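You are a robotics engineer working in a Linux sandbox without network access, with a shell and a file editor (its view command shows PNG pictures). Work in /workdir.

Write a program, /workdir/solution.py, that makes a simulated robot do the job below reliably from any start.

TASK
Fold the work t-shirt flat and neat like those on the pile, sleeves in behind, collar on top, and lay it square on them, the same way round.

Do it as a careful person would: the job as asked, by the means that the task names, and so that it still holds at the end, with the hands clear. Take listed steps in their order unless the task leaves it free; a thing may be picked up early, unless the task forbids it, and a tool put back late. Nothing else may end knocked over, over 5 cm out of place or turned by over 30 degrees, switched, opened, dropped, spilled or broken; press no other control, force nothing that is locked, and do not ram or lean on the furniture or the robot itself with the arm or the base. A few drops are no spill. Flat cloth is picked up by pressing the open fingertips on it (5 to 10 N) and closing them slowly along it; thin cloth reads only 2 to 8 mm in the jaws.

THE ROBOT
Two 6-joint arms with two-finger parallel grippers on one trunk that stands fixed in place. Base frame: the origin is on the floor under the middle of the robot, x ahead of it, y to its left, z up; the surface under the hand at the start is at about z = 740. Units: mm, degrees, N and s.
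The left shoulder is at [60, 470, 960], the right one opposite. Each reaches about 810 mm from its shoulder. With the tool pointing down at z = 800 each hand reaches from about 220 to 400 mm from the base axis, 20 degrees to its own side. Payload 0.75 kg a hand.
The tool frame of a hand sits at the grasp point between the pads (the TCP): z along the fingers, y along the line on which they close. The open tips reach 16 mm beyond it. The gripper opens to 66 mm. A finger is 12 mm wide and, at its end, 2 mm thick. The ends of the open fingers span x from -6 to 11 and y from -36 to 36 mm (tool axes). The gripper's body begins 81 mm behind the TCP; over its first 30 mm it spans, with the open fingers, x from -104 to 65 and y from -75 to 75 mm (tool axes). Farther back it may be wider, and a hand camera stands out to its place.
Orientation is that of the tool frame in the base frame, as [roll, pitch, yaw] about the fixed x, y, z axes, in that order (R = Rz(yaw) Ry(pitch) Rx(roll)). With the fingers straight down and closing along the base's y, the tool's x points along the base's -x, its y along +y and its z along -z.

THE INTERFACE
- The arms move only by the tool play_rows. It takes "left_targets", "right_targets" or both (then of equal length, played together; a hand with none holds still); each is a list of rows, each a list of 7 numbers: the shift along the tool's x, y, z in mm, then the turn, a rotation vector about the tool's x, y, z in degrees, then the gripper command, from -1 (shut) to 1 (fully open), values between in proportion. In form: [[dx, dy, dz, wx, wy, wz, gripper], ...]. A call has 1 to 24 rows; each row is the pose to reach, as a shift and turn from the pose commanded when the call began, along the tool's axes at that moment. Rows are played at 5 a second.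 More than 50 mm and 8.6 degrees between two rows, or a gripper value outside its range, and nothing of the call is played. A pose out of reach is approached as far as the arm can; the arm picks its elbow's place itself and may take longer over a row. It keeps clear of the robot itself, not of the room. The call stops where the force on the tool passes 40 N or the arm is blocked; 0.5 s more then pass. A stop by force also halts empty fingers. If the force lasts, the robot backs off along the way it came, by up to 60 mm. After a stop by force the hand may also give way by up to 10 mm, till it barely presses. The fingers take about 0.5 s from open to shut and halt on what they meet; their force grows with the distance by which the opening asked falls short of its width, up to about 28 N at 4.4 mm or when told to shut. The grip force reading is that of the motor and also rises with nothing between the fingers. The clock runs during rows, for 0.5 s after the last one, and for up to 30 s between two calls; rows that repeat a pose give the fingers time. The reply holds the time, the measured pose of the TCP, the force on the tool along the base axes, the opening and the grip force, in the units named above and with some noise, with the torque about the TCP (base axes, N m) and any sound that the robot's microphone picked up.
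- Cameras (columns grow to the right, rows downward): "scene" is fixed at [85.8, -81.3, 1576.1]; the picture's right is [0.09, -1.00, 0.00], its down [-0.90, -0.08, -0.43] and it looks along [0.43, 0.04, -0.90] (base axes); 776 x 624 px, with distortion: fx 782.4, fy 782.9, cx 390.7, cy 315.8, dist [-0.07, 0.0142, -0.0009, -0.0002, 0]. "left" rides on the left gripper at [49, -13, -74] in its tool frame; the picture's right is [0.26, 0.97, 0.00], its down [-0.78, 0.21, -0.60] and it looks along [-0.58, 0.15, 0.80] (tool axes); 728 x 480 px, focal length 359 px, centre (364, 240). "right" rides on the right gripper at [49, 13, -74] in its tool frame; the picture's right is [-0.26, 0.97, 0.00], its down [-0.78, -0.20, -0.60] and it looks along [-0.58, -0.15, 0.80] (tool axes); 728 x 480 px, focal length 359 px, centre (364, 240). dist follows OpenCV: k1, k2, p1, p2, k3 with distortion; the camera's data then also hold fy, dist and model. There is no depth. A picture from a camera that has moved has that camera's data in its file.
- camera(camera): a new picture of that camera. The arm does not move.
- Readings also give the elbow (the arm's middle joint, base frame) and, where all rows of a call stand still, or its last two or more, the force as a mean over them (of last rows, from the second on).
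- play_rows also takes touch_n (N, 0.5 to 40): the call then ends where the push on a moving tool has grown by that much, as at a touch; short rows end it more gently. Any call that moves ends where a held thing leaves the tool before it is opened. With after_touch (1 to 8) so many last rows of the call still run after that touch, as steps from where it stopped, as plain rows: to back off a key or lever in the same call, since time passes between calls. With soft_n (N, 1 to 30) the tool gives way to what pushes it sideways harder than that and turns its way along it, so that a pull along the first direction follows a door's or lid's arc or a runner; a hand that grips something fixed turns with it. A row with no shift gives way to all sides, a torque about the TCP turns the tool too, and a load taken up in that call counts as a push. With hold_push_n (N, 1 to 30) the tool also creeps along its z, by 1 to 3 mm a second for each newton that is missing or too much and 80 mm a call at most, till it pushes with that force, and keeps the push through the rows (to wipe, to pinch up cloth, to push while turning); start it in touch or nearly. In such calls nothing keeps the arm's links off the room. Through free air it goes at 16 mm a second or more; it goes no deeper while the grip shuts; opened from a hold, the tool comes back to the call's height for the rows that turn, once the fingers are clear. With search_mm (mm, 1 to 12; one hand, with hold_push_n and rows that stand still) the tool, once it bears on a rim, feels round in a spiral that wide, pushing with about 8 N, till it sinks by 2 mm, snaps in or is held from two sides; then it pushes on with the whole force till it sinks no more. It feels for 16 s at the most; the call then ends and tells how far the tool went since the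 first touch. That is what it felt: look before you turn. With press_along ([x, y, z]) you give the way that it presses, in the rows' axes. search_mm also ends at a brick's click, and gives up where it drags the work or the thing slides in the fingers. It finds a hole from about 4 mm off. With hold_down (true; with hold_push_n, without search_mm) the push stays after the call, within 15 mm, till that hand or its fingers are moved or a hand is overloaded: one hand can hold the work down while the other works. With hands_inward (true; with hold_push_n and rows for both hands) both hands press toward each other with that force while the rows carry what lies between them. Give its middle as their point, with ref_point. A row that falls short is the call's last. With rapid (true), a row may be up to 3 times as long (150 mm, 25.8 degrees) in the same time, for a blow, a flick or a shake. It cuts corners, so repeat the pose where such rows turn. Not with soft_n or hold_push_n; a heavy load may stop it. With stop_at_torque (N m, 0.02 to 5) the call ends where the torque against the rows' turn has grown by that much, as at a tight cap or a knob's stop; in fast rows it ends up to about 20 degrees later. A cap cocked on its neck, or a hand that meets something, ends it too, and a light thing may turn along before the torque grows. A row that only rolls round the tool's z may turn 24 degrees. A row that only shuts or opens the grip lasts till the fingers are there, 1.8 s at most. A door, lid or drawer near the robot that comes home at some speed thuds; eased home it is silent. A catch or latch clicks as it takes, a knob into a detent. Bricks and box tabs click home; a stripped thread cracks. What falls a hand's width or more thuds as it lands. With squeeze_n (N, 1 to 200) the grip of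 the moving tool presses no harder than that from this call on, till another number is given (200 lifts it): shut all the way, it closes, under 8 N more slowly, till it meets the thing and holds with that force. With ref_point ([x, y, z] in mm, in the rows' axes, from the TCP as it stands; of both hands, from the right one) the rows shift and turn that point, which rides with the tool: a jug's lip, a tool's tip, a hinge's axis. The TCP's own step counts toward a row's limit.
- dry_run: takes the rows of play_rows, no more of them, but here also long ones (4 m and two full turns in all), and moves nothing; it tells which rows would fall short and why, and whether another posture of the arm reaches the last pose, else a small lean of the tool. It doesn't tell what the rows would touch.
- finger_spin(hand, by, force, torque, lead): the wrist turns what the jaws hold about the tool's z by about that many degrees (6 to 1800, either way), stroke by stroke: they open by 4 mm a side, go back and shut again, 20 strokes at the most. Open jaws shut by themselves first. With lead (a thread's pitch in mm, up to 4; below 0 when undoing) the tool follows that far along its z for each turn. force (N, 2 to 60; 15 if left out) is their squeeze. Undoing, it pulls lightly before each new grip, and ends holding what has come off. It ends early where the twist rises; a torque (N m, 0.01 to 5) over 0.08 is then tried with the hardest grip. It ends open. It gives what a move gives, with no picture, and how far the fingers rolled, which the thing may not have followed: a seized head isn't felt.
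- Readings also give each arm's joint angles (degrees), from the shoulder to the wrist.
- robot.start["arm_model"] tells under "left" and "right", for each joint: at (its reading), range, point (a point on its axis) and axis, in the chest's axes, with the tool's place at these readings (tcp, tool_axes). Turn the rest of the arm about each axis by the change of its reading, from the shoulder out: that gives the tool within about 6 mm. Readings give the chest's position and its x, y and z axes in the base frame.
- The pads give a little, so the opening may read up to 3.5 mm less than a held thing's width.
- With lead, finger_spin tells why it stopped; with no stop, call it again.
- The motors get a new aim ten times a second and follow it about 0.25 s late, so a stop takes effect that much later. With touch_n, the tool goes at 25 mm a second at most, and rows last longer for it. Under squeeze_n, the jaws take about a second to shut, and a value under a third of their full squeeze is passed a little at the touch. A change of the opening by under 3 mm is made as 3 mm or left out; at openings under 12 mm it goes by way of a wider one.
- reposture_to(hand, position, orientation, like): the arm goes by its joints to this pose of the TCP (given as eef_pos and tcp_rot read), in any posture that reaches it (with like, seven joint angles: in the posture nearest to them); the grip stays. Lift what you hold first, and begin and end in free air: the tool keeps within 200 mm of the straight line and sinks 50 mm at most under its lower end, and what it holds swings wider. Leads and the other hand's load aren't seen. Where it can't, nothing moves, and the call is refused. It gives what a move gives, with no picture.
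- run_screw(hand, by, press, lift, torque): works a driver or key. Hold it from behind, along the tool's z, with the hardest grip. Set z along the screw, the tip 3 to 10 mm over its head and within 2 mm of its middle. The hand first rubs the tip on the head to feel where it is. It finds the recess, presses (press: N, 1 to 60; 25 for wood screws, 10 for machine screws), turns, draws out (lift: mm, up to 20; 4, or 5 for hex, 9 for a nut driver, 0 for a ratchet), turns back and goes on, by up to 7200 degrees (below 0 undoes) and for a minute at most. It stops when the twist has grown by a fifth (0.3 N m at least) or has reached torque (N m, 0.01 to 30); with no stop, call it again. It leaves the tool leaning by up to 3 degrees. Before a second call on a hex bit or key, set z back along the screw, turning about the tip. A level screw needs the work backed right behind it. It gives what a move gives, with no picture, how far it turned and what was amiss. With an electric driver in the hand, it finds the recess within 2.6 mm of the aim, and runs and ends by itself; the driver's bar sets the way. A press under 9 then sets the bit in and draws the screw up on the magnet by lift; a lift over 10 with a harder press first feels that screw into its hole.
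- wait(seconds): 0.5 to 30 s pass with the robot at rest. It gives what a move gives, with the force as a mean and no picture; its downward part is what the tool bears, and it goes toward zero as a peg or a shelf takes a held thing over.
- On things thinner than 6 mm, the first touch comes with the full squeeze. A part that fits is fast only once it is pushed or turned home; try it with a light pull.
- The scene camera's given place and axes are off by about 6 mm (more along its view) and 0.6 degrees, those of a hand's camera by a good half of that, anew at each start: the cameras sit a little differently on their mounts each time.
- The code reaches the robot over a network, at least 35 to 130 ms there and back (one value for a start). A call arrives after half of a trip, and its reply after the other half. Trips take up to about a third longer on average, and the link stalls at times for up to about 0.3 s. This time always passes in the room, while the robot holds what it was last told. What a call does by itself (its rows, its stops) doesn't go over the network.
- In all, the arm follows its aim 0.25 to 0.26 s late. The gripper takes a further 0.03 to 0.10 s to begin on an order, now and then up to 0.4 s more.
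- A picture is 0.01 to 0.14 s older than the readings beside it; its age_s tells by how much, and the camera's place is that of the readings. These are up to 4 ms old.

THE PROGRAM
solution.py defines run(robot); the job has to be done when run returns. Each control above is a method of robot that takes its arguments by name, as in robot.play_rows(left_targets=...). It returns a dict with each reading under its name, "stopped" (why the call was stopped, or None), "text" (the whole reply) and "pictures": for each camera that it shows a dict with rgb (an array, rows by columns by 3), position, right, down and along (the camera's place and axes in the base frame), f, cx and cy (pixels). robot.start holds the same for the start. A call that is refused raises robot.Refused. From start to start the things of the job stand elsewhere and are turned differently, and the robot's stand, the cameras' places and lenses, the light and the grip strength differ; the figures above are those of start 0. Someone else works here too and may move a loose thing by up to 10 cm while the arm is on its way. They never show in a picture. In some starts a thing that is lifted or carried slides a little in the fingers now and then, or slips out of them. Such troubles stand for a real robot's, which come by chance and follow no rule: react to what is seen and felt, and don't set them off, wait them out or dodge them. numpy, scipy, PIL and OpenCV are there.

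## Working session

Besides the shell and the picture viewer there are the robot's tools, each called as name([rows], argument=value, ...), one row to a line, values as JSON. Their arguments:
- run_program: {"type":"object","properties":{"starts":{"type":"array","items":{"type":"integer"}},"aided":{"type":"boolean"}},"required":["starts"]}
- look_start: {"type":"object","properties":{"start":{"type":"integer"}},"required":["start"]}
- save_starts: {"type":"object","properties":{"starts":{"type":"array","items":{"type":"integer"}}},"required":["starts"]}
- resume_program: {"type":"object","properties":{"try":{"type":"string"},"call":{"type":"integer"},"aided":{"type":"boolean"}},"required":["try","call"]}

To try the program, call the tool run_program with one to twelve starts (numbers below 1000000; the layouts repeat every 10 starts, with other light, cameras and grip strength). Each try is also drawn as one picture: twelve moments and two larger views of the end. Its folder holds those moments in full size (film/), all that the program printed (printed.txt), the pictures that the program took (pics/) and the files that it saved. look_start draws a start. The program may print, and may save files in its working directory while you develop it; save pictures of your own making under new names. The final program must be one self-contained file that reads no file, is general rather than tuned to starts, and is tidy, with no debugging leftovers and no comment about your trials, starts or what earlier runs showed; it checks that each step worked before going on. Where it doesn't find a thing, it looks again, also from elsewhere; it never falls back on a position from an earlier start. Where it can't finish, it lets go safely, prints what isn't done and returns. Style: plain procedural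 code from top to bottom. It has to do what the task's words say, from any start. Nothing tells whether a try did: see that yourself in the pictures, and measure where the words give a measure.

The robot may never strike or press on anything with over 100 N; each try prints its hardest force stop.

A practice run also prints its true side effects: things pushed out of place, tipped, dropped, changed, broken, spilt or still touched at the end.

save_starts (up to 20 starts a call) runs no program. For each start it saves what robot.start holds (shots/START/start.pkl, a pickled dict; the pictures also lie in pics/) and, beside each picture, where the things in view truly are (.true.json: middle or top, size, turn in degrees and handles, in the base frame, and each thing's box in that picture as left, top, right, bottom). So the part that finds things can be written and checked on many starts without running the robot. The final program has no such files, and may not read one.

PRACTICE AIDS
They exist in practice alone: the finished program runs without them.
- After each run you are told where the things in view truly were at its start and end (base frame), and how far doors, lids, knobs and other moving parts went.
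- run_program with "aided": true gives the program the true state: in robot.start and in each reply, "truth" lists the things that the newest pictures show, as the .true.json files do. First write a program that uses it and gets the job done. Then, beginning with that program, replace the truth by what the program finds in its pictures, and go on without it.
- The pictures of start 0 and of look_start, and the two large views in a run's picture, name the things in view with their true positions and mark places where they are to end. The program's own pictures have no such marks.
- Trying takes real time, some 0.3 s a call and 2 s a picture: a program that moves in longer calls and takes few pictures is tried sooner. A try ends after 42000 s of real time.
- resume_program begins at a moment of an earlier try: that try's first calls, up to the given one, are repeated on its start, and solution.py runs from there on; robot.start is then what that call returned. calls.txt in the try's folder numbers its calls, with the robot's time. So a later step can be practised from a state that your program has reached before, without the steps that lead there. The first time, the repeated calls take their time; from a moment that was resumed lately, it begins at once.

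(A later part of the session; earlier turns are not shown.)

View /workdir/runs/054_start75/film.png

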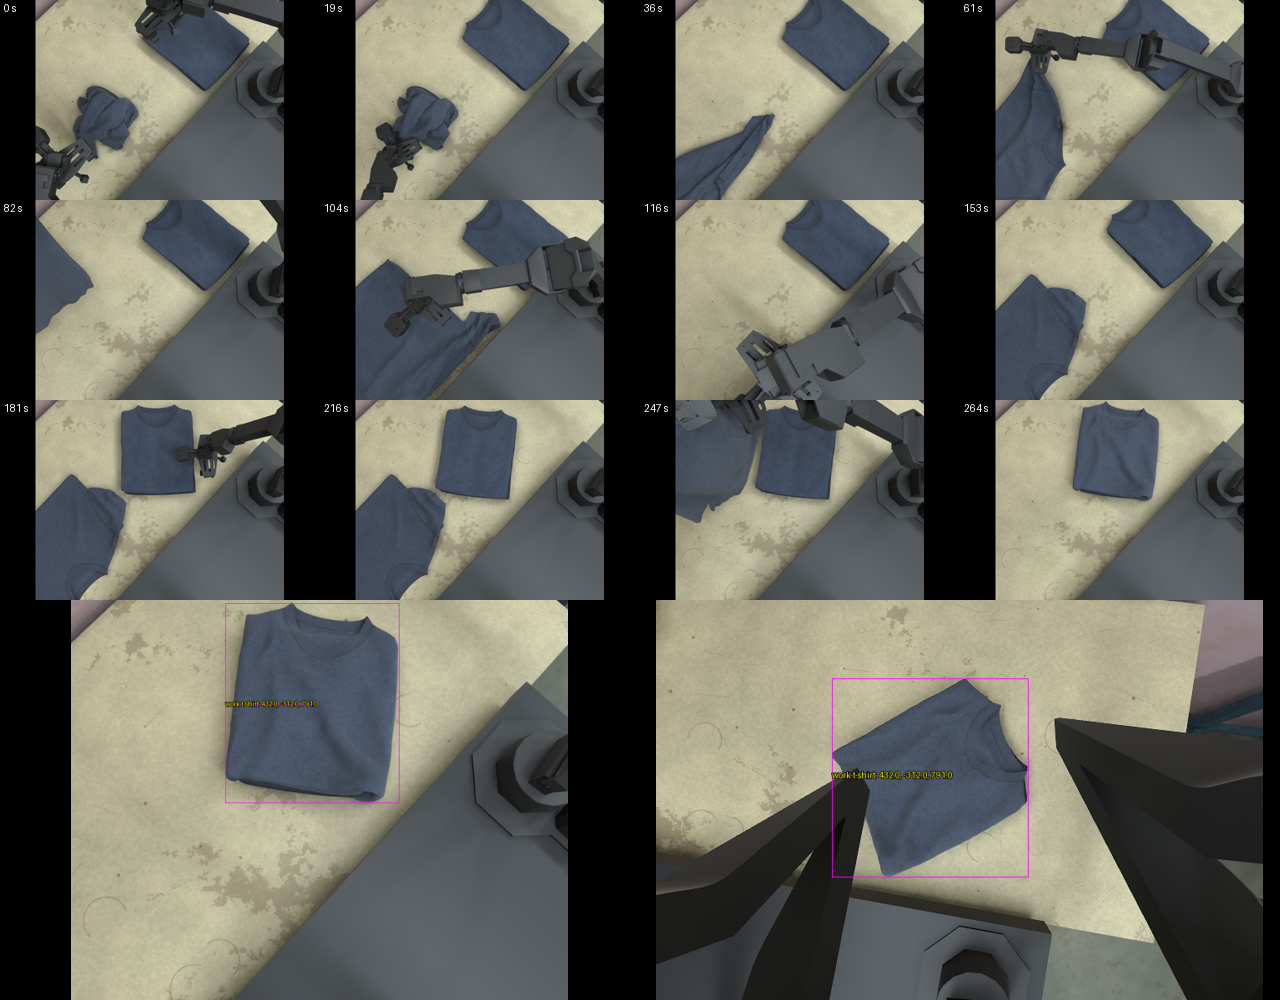

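```bash
cd /workdir && ls src tools && wc -l src/*.py && cat exp.py
```

```text
src:
a_head.py
b_motion.py
c_vision.py
d_find.py
e_hands.py
f_pile.py
g_steps.py
z_run.py

tools:
brief.sh
build.py
cam.py
collars.py
dev.py
ed.py
end.py
fake.py
hooks.py
keep.sh
lib0.py
lib1.py
lib2.py
lib3.py
mk.py
mock.py
mont.py
push3.py
pv.py
reg_test.py
seq.py
sim_push.py
t_mock.py
tv.py
zv.py
   58 src/a_head.py
  231 src/b_motion.py
  148 src/c_vision.py
  231 src/d_find.py
   62 src/e_hands.py
  149 src/f_pile.py
  225 src/g_steps.py
   39 src/z_run.py
 1143 total
ATTEMPTS = 2
def run(robot):
    try:
        begin(robot)
        see_pile(); state['home'] = state['pile']
        fold_shirt()
        pat_down()
        with suppress(Trouble): check_result()
        report(); checkpoint('patted')
        slide_pile(back_home, 150)
        checkpoint('home')
    except Exception:
        note(_tb.format_exc())
```

```bash
cd /workdir && cat src/a_head.py src/b_motion.py src/c_vision.py
```

```text
"""Folds the t-shirt like those on the pile and lays it on them. Units: mm and degrees, base frame."""
import re
from collections import Counter
from contextlib import suppress

import cv2
import numpy as np
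from scipy.ndimage import gaussian_filter
from scipy.optimize import least_squares
from scipy.spatial.transform import Rotation

TABLE = 740.0
PILE_TOP = 779.0
SHIRT_TOP = 792.0
SHOULDER = {'left': np.array([60.0, 470, 960]), 'right': np.array([60.0, -470, 960])}
HANDS = ('left', 'right')
ATTEMPTS = 10

state = {}


class Trouble(Exception):
    """A step did not work. The reason may be followed by the remedies to try, one for each time that it occurs."""


# ---------------------------------------------------------------- plane geometry

def way(deg):
    return np.array([np.cos(np.radians(deg)), np.sin(np.radians(deg))])


def bearing(v):
    return np.degrees(np.arctan2(v[1], v[0]))


def wrap(deg):
    return (deg + 180) % 360 - 180


def turned(deg, r):
    r = np.asarray(r, float)
    c, s = np.cos(np.radians(deg)), np.sin(np.radians(deg))
    return np.stack([c * r[..., 0] - s * r[..., 1], s * r[..., 0] + c * r[..., 1]], -1)


def placed(pose, r):
    """Point r of a thing whose pose is (x, y, turn)."""
    return pose[..., :2] + turned(pose[..., 2], r)


def relative(pose, p):
    return turned(-pose[2], np.asarray(p, float) - pose[:2])


def at(xy, z):
    xy = np.asarray(xy, float)
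    return np.concatenate([xy, np.broadcast_to(z, xy.shape[:-1])[..., None]], -1)


# ---------------------------------------------------------------- moving the hands
# A hand's aim is [x, y, z, head, lean x, lean y, grip]: the jaws close across the heading, and the
# fingertips lean away from straight down by the lean vector.

TIP = 16.0
HAND_POINTS = np.array([[x, y, z] for x in (-104, 0, 68) for y in (-75, 0, 75) for z in (-81, -96, -111)]
                       + [[-135, 0, -125], [75, 0, -65], [45, 0, -170], [0, 45, -170], [0, -45, -170]], float)


def azimuth(hand, p):
    return bearing(np.asarray(p[:2]) - SHOULDER[hand][:2])


def tool_axes(head, lean):
    turn = Rotation.from_rotvec([lean[1], -lean[0], 0], degrees=True) * Rotation.from_euler('z', head, degrees=True)
    return turn.as_matrix() * [-1, 1, -1]


def pointing(lean):
    tilt = np.radians(np.hypot(*lean))
    return np.append(np.radians(lean) * np.sinc(tilt / np.pi), -np.cos(tilt))


def reaches(hand, p, lean):
    """Whether the arm's links and joint ranges allow this pose."""
    upper, fore = 305.8, 300.0
    wrist = p - 200 * pointing(lean) - SHOULDER[hand]
    out, span = np.hypot(*wrist[:2]), np.linalg.norm(wrist)
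    if not 150 < span < 597 or out < 60:
        return False
    rise = np.arctan2(wrist[2], out) + np.arccos((upper ** 2 + span ** 2 - fore ** 2) / (2 * upper * span))
    forearm = (wrist - upper * np.append(wrist[:2] / out * np.cos(rise), np.sin(rise))) / fore
    return 10.5 < np.degrees(rise) < 170 and forearm @ pointing(lean) > np.cos(np.radians(119))


def clears(p, head, lean):
    """Whether the hand's body stays off the table and off the platform that the arms stand on."""
    body = p + HAND_POINTS @ tool_axes(head, lean).T
    return body[:, 2].min() > TABLE + 15 and ((body[:, 0] > 188) | (body[:, 2] > 848)).all()


def least_lean(hand, p, lean):
    """The lean, with as much added outward as the reach to p needs."""
    out = way(azimuth(hand, p))
    for extra in range(125):
        if reaches(hand, p, lean + extra * out):
            return lean + extra * out
    raise Trouble(f'the {hand} hand cannot reach {np.round(p)}')


def measured(hand):
    return np.array(state['reply'][hand + '_eef_pos'], float)


def width(hand):
    return state['reply'][hand + '_grip_width']


def aim(hand):
    return state[hand][:3].copy()


def adopt_reading(hand, grip):
    """Takes the measured pose for the aim."""
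    p = measured(hand)
    axes = Rotation.from_euler('xyz', state['reply'][hand + '_tcp_rot'], degrees=True).as_matrix()
    z = axes[:, 2]
    lean = way(bearing(z)) * np.degrees(np.arctan2(np.hypot(*z[:2]), -z[2]))
    x = Rotation.from_rotvec([-lean[1], lean[0], 0], degrees=True).apply(-axes[:, 0])
    state[hand] = np.array([*p, azimuth(hand, p) + wrap(bearing(x) - azimuth(hand, p)), *lean, grip])


def goal(p=None, head=None, lean=None, grip=None):
    """A waypoint. What is left out stays; a plain number as lean means away from the shoulder."""
    return p, head, lean, grip


def tips_to(hand, p, head):
    """The waypoint that brings the fingertips to p, as upright as the reach allows."""
    p = np.asarray(p, float)
    lean = 90 * way(azimuth(hand, p)) * (np.linalg.norm(p - SHOULDER[hand]) > 600)
    for _ in range(3):
        lean = least_lean(hand, p - TIP * pointing(lean), np.zeros(2))
    return goal(p - TIP * pointing(lean), head, lean)


def within_range(hand, pose):
    out = azimuth(hand, pose)
    return np.array([*pose[:3], np.clip(pose[3], out - 171, out + 171), *least_lean(hand, pose[:3], pose[4:6]), pose[6]])


def next_aim(hand, last, waypoint):
    p, head, lean, grip = waypoint
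    new = last.copy()
    if p is not None:
        arm = p - SHOULDER[hand]
        new[:3] = SHOULDER[hand] + arm * min(1, 792 / np.linalg.norm(arm))
    if head is not None:
        new[3] = head
    if lean is not None:
        new[4:6] = lean * way(azimuth(hand, new)) if np.isscalar(lean) else lean
    if grip is not None:
        new[6] = grip
    return within_range(hand, new)


def rows_between(starts, ends, step, turn):
    """Equally many aims for each hand, no farther apart than a row may be."""
    count = 1
    while True:
        rows, excess = {}, 0
        for hand in starts:
            rows[hand] = np.linspace(starts[hand], ends[hand], count + 1)
            for row in rows[hand][1:-1]:
                row[:] = within_range(hand, row)
            change = np.diff(rows[hand], axis=0)
            turns = Rotation.from_matrix([tool_axes(row[3], row[4:6]) for row in rows[hand]])
            angle = np.degrees((turns[:-1].inv() * turns[1:]).magnitude().max())
            limit = turn if change[:, [0, 1, 2, 4, 5]].any() else 23
            excess = max(excess, np.linalg.norm(change[:, :3], axis=1).max() / step,
                         np.abs(change[:, 3]).max() / 30, angle / limit)
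        if excess <= 1:
            return {hand: list(rows[hand][1:]) for hand in rows}
        if count > 200:
            raise Trouble('no smooth way to the pose')
        count = max(count + 1, int(count * min(excess, 4)))


def play(rows, rapid):
    """Plays the rows. Gives None, or how many were played where the last of these fell short."""
    targets = {}
    for hand in rows:
        axes = tool_axes(state[hand][3], state[hand][4:6])
        targets[hand + '_targets'] = [
            [*(axes.T @ (row[:3] - aim(hand))).tolist(),
             *Rotation.from_matrix(axes.T @ tool_axes(row[3], row[4:6])).as_rotvec(degrees=True).tolist(),
             float(row[6])] for row in rows[hand]]
    try:
        reply = state['reply'] = state['robot'].play_rows(**targets, rapid=rapid)
    except state['robot'].Refused as refusal:
        raise Trouble(f'a move was refused: {refusal}')
    short = re.search(r'out of reach.*?row (\d+)', reply['text'])
    for hand in rows:
        state[hand] = rows[hand][int(short[1]) - 1 if short else -1].copy()
    trace_move(rows)  #D
    for hand in rows:
        if reply['stopped'] or f'{hand} hand out of reach' in reply['text']:
            adopt_reading(hand, state[hand][6])
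    if reply['stopped']:
        raise Trouble(reply['stopped'])
    return short and int(short[1])


def move(step=45, rapid=False, **ways):
    """Takes the hands (left=, right=) together through their lists of waypoints. A row that falls short is passed by."""
    limits = (85, 17) if rapid else (step, 8)
    last = {hand: state[hand] for hand in ways}
    rows = {hand: [] for hand in ways}
    for i in range(max(map(len, ways.values()))):
        new = {hand: next_aim(hand, last[hand], ways[hand][i] if i < len(ways[hand]) else goal()) for hand in ways}
        for hand, part in rows_between(last, new, *limits).items():
            rows[hand] += part
        last = new
    misses = 0
    while any(map(len, rows.values())):
        played = play({hand: rows[hand][:24] for hand in rows}, rapid)
        rows = {hand: rows[hand][played or 24:] for hand in rows}
        if played and any(map(len, rows.values())):
            joint = rows_between({hand: state[hand] for hand in rows}, {hand: rows[hand][:2][-1] for hand in rows}, *limits)
            rows = {hand: joint[hand] + rows[hand][2:] for hand in rows}
            misses += 1
        if misses > 5:
            break
    if any(np.linalg.norm(aim(hand) - last[hand][:3]) > 25 for hand in ways):
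        raise Trouble('a pose was out of reach')


def shift(hands, by):
    move(**{hand: [goal(aim(hand) + by)] for hand in hands})


def upward_force(hand):
    return state['reply'][hand + '_ft_force'][2]


def press(free):
    """Lowers the hands till each pushes some 8 N more than it read in free air. An arm is softer farther out."""
    for _ in range(7):
        ways = {}
        for hand in free:
            missing = 8.5 - (upward_force(hand) - free[hand])
            softness = (np.linalg.norm((aim(hand) - SHOULDER[hand])[:2]) / 560) ** 2
            if missing < -8 or missing > 3 and measured(hand)[2] - aim(hand)[2] < 22:
                ways[hand] = [goal(aim(hand) - [0, 0, np.sign(missing) * np.clip(abs(missing) * softness, 2.5, 9)])]
        if not ways:
            return
        move(**ways)


def shut(hands):
    """Closes the fingers slowly. The slight rocking keeps a row from waiting on jaws that cloth has halted."""
    poses = {hand: state[hand].copy() for hand in hands}
    for _ in range(5):
        ways = {}
        for hand, pose in poses.items():
            grips = [*np.linspace(min(1, width(hand) / 33 - 1), -1, 7)[1:], -1, -1, -1]
            ways[hand] = [goal(pose[:3] + at(1.2 * (-1) ** i * way(pose[3]), 0), pose[3], pose[4:6], grip)
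                          for i, grip in enumerate(grips)]
        try:
            return move(**ways)
        except Trouble as trouble:
            for hand in hands:
                poses[hand][2] += 4 if 'force' in str(trouble) and hand in str(trouble) else 0
    raise Trouble('the fingers did not close')


def holds(hand):
    return state[hand][6] < -0.9 and width(hand) > 0.6


def check_hold(hands):
    for hand in hands:
        if not holds(hand):
            raise Trouble(f'the {hand} hand holds no cloth')


def release(hands, up=120):
    steps = ((1.5, -0.3), (3, 0.3), (12, 0.3), (up, 1))
    move(**{hand: [goal(aim(hand) + [0, 0, rise], grip=grip) for rise, grip in steps] for hand in hands})


# ---------------------------------------------------------------- pictures and the map of the table

CELL = 2.0
MAP_CORNER = np.array([1000.0, 900.0])
MAP_XY = MAP_CORNER - CELL * np.moveaxis(np.mgrid[0:450, 0:900], 0, -1)


def cell_of(xy):
    return (MAP_CORNER - np.asarray(xy, float)) / CELL


def disc(radius):
    return cv2.getStructuringElement(cv2.MORPH_ELLIPSE, (2 * radius + 1, 2 * radius + 1))


def lookup(chart, xy):
    cell = np.clip(np.rint(cell_of(xy)).astype(int), 0, np.array(chart.shape) - 1)
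    return chart[cell[..., 0], cell[..., 1]]


def project(view, points):
    d = (points - view['position']) @ view['axes'].T
    x, y = np.moveaxis(d[..., :2] / np.maximum(d[..., 2:], 1), -1, 0)
    k1, k2, p1, p2, k3 = view['dist']
    r2 = np.minimum(x * x + y * y, 3)
    s = 1 + r2 * (k1 + r2 * (k2 + r2 * k3))
    bent = np.stack([x * s + 2 * p1 * x * y + p2 * (r2 + 2 * x * x),
                     y * s + 2 * p2 * x * y + p1 * (r2 + 2 * y * y)], -1)
    return bent * view['focal'] + view['centre']


def sample(view, image, xy, z):
    """The values of one of a view's images at the points xy of the level z."""
    uv = np.clip(project(view, at(xy, z)), -9, 9999).astype(np.float32)
    return cv2.remap(image, uv[..., 0], uv[..., 1], cv2.INTER_LINEAR)


def corrected(view, change):
    """The view with its camera turned by change[:3] and shifted by change[3:]."""
    turn = Rotation.from_rotvec(change[:3], degrees=True).as_matrix()
    return {**view, 'axes': view['axes'] @ turn.T, 'position': view['position'] + change[3:]}


def read_picture(picture):
    """Camera data, and each pixel's kind: 1 cloth, -1 table, 0 anything else."""
    view = {'position': np.array(picture['position'], float),
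            'axes': np.array([picture[k] for k in ('right', 'down', 'along')], float),
            'focal': np.array([picture['f'], picture.get('fy', picture['f'])]),
            'centre': np.array([picture['cx'], picture['cy']]),
            'dist': np.zeros(5) if picture.get('dist') is None else picture['dist']}
    colour = np.log(cv2.GaussianBlur(np.asarray(picture['rgb'], np.float32), (0, 0), 1.0) + 8)
    top = sample(view, colour, MAP_XY[110:380:3, 150:750:3], TABLE).reshape(-1, 3)
    top = top[top.min(1) > 0]
    colour -= np.median(top[top.sum(1) >= np.percentile(top.sum(1), 75)], 0)
    blue, green = colour[..., 2] - colour[..., 0], colour[..., 1] - colour[..., 0]
    light = colour.mean(2)
    table = (np.abs(blue) < 0.11) & (np.abs(green) < 0.08) & (light > -0.6)
    cloth = cv2.morphologyEx((cv2.GaussianBlur(blue, (0, 0), 1.0) > 0.38).astype(np.uint8), cv2.MORPH_OPEN, disc(2))
    cloth = cv2.dilate(cloth, disc(2)) & (light < -0.45)
    kind = np.where(cloth, 1, np.where((blue < 0.16) & (light > -0.75), -1, 0)).astype(np.float32)
    other = ((green < -0.4) & (blue < 0.2)).astype(np.float32)
    return {**view, 'grey': light, 'table': table, 'kind': kind, 'other': other}


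def table_texture(view):
    """The grain of the bare table as seen from above, and where it shows."""
    bare = cv2.morphologyEx(view['table'].astype(np.uint8), cv2.MORPH_CLOSE, np.ones((5, 5)))
    bare = cv2.erode(bare, np.ones((7, 7))).astype(np.float32)
    shown = (sample(view, bare, MAP_XY, TABLE) > 0.99).astype(np.float32)

    def mean(image, size):
        return cv2.GaussianBlur(image * shown, (0, 0), size) / (cv2.GaussianBlur(shown, (0, 0), size) + 1e-3)

    grey = sample(view, view['grey'], MAP_XY, TABLE)
    grain = (mean(grey, 0.8) - mean(grey, 4)) * shown
    return grain / (np.sqrt(mean(grain ** 2, 6)) + 0.004), shown


def match_texture(view, reference, reach, half=14):
    """Pixels of the view and the points of the table that they show."""
    grain, shown = table_texture(view)
    padded = np.pad(reference, reach + half)
    pairs = []
    for r in range(half, grain.shape[0] - half, half):
        for c in range(half, grain.shape[1] - half, half):
            patch = np.s_[r - half:r + half, c - half:c + half]
            if shown[patch].mean() < 0.8 or reference[r, c] == 0:
                continue
            size = 2 * (reach + half)
            score = cv2.matchTemplate(padded[r:r + size, c:c + size], grain[patch], cv2.TM_CCORR)
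            i, j = np.unravel_index(score[1:-1, 1:-1].argmax(), (2 * reach - 1,) * 2)
            peak = np.maximum(score[i:i + 3, j:j + 3] - 0.6 * score[i + 1, j + 1], 0)
            if score[i + 1, j + 1] > 0.22 * 4 * half ** 2:
                shift = np.array([i + peak.sum(1) @ [0, 1, 2] / peak.sum(), j + peak.sum(0) @ [0, 1, 2] / peak.sum()])
                pairs.append([MAP_XY[r, c], MAP_XY[r, c] - CELL * (shift - reach)])
    pairs = np.reshape(pairs, (-1, 2, 2))
    return project(view, at(pairs[:, 0], TABLE)), at(pairs[:, 1], TABLE)


def register(view, reference, change):
    """The change of a hand camera's pose that lays its picture on the reference, from a first guess; or None."""
    for reach, scale in ((40, 2), (8, 1)):
        pixels, points = match_texture(corrected(view, change), reference, reach)
        if len(points) < 12:
            return None

        def misfit(x):
            return np.r_[(project(corrected(view, x), points) - pixels).ravel(), x[:3] / 8, x[3:] / 12]

        for loss, size in (('soft_l1', 5), ('cauchy', scale)):
            change = least_squares(misfit, change, loss=loss, f_scale=size).x
    good = np.linalg.norm(project(corrected(view, change), points) - pixels, axis=1) < 2.5
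    return change if good.sum() >= max(15, len(good) / 2) else None


def take_view(camera):
    """A new picture, or None where a hand's picture cannot be laid on the table's grain."""
    reply = state['robot'].camera(camera=camera)
    trace_picture(camera, reply)  #D
    view = read_picture(reply['pictures'][camera])
    if camera != 'scene':
        guesses = [state['change'][camera]] + [np.array([0, 0, yaw, 0, 0, 0.0]) for yaw in (0, 5, -5)]
        found = next((c for c in (register(view, state['grain'], g) for g in guesses) if c is not None), None)
        if found is None:
            return None
        state['change'][camera] = found
        view = corrected(view, found)
    state['grain'] = np.where(state['grain'] == 0, table_texture(view)[0], state['grain'])
    return view


def chart_of(views, *levels):
    """The kinds on the map, from the first view that knows; cloth only where it shows at all the levels."""
    chart = np.zeros(MAP_XY.shape[:2], np.float32)
    for view in views:
        kind = np.min([sample(view, view['kind'], MAP_XY, z) for z in levels], axis=0)
        doubt = cv2.dilate(cv2.erode((np.abs(chart) < 0.5).astype(np.uint8), disc(2)), disc(3))
        chart = np.where((doubt > 0) & (np.abs(kind) > np.abs(chart)), kind, chart)
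    return chart



def room_chart(views):
    """How far each cell of the map is from the rim of any other thing on the table."""
    other = np.max([sample(view, view['other'], MAP_XY, TABLE + 60) for view in views], axis=0) > 0.5
    other = cv2.morphologyEx(other.astype(np.uint8), cv2.MORPH_OPEN, disc(4))
    return cv2.distanceTransform(1 - other, cv2.DIST_L2, 5) * CELL
```

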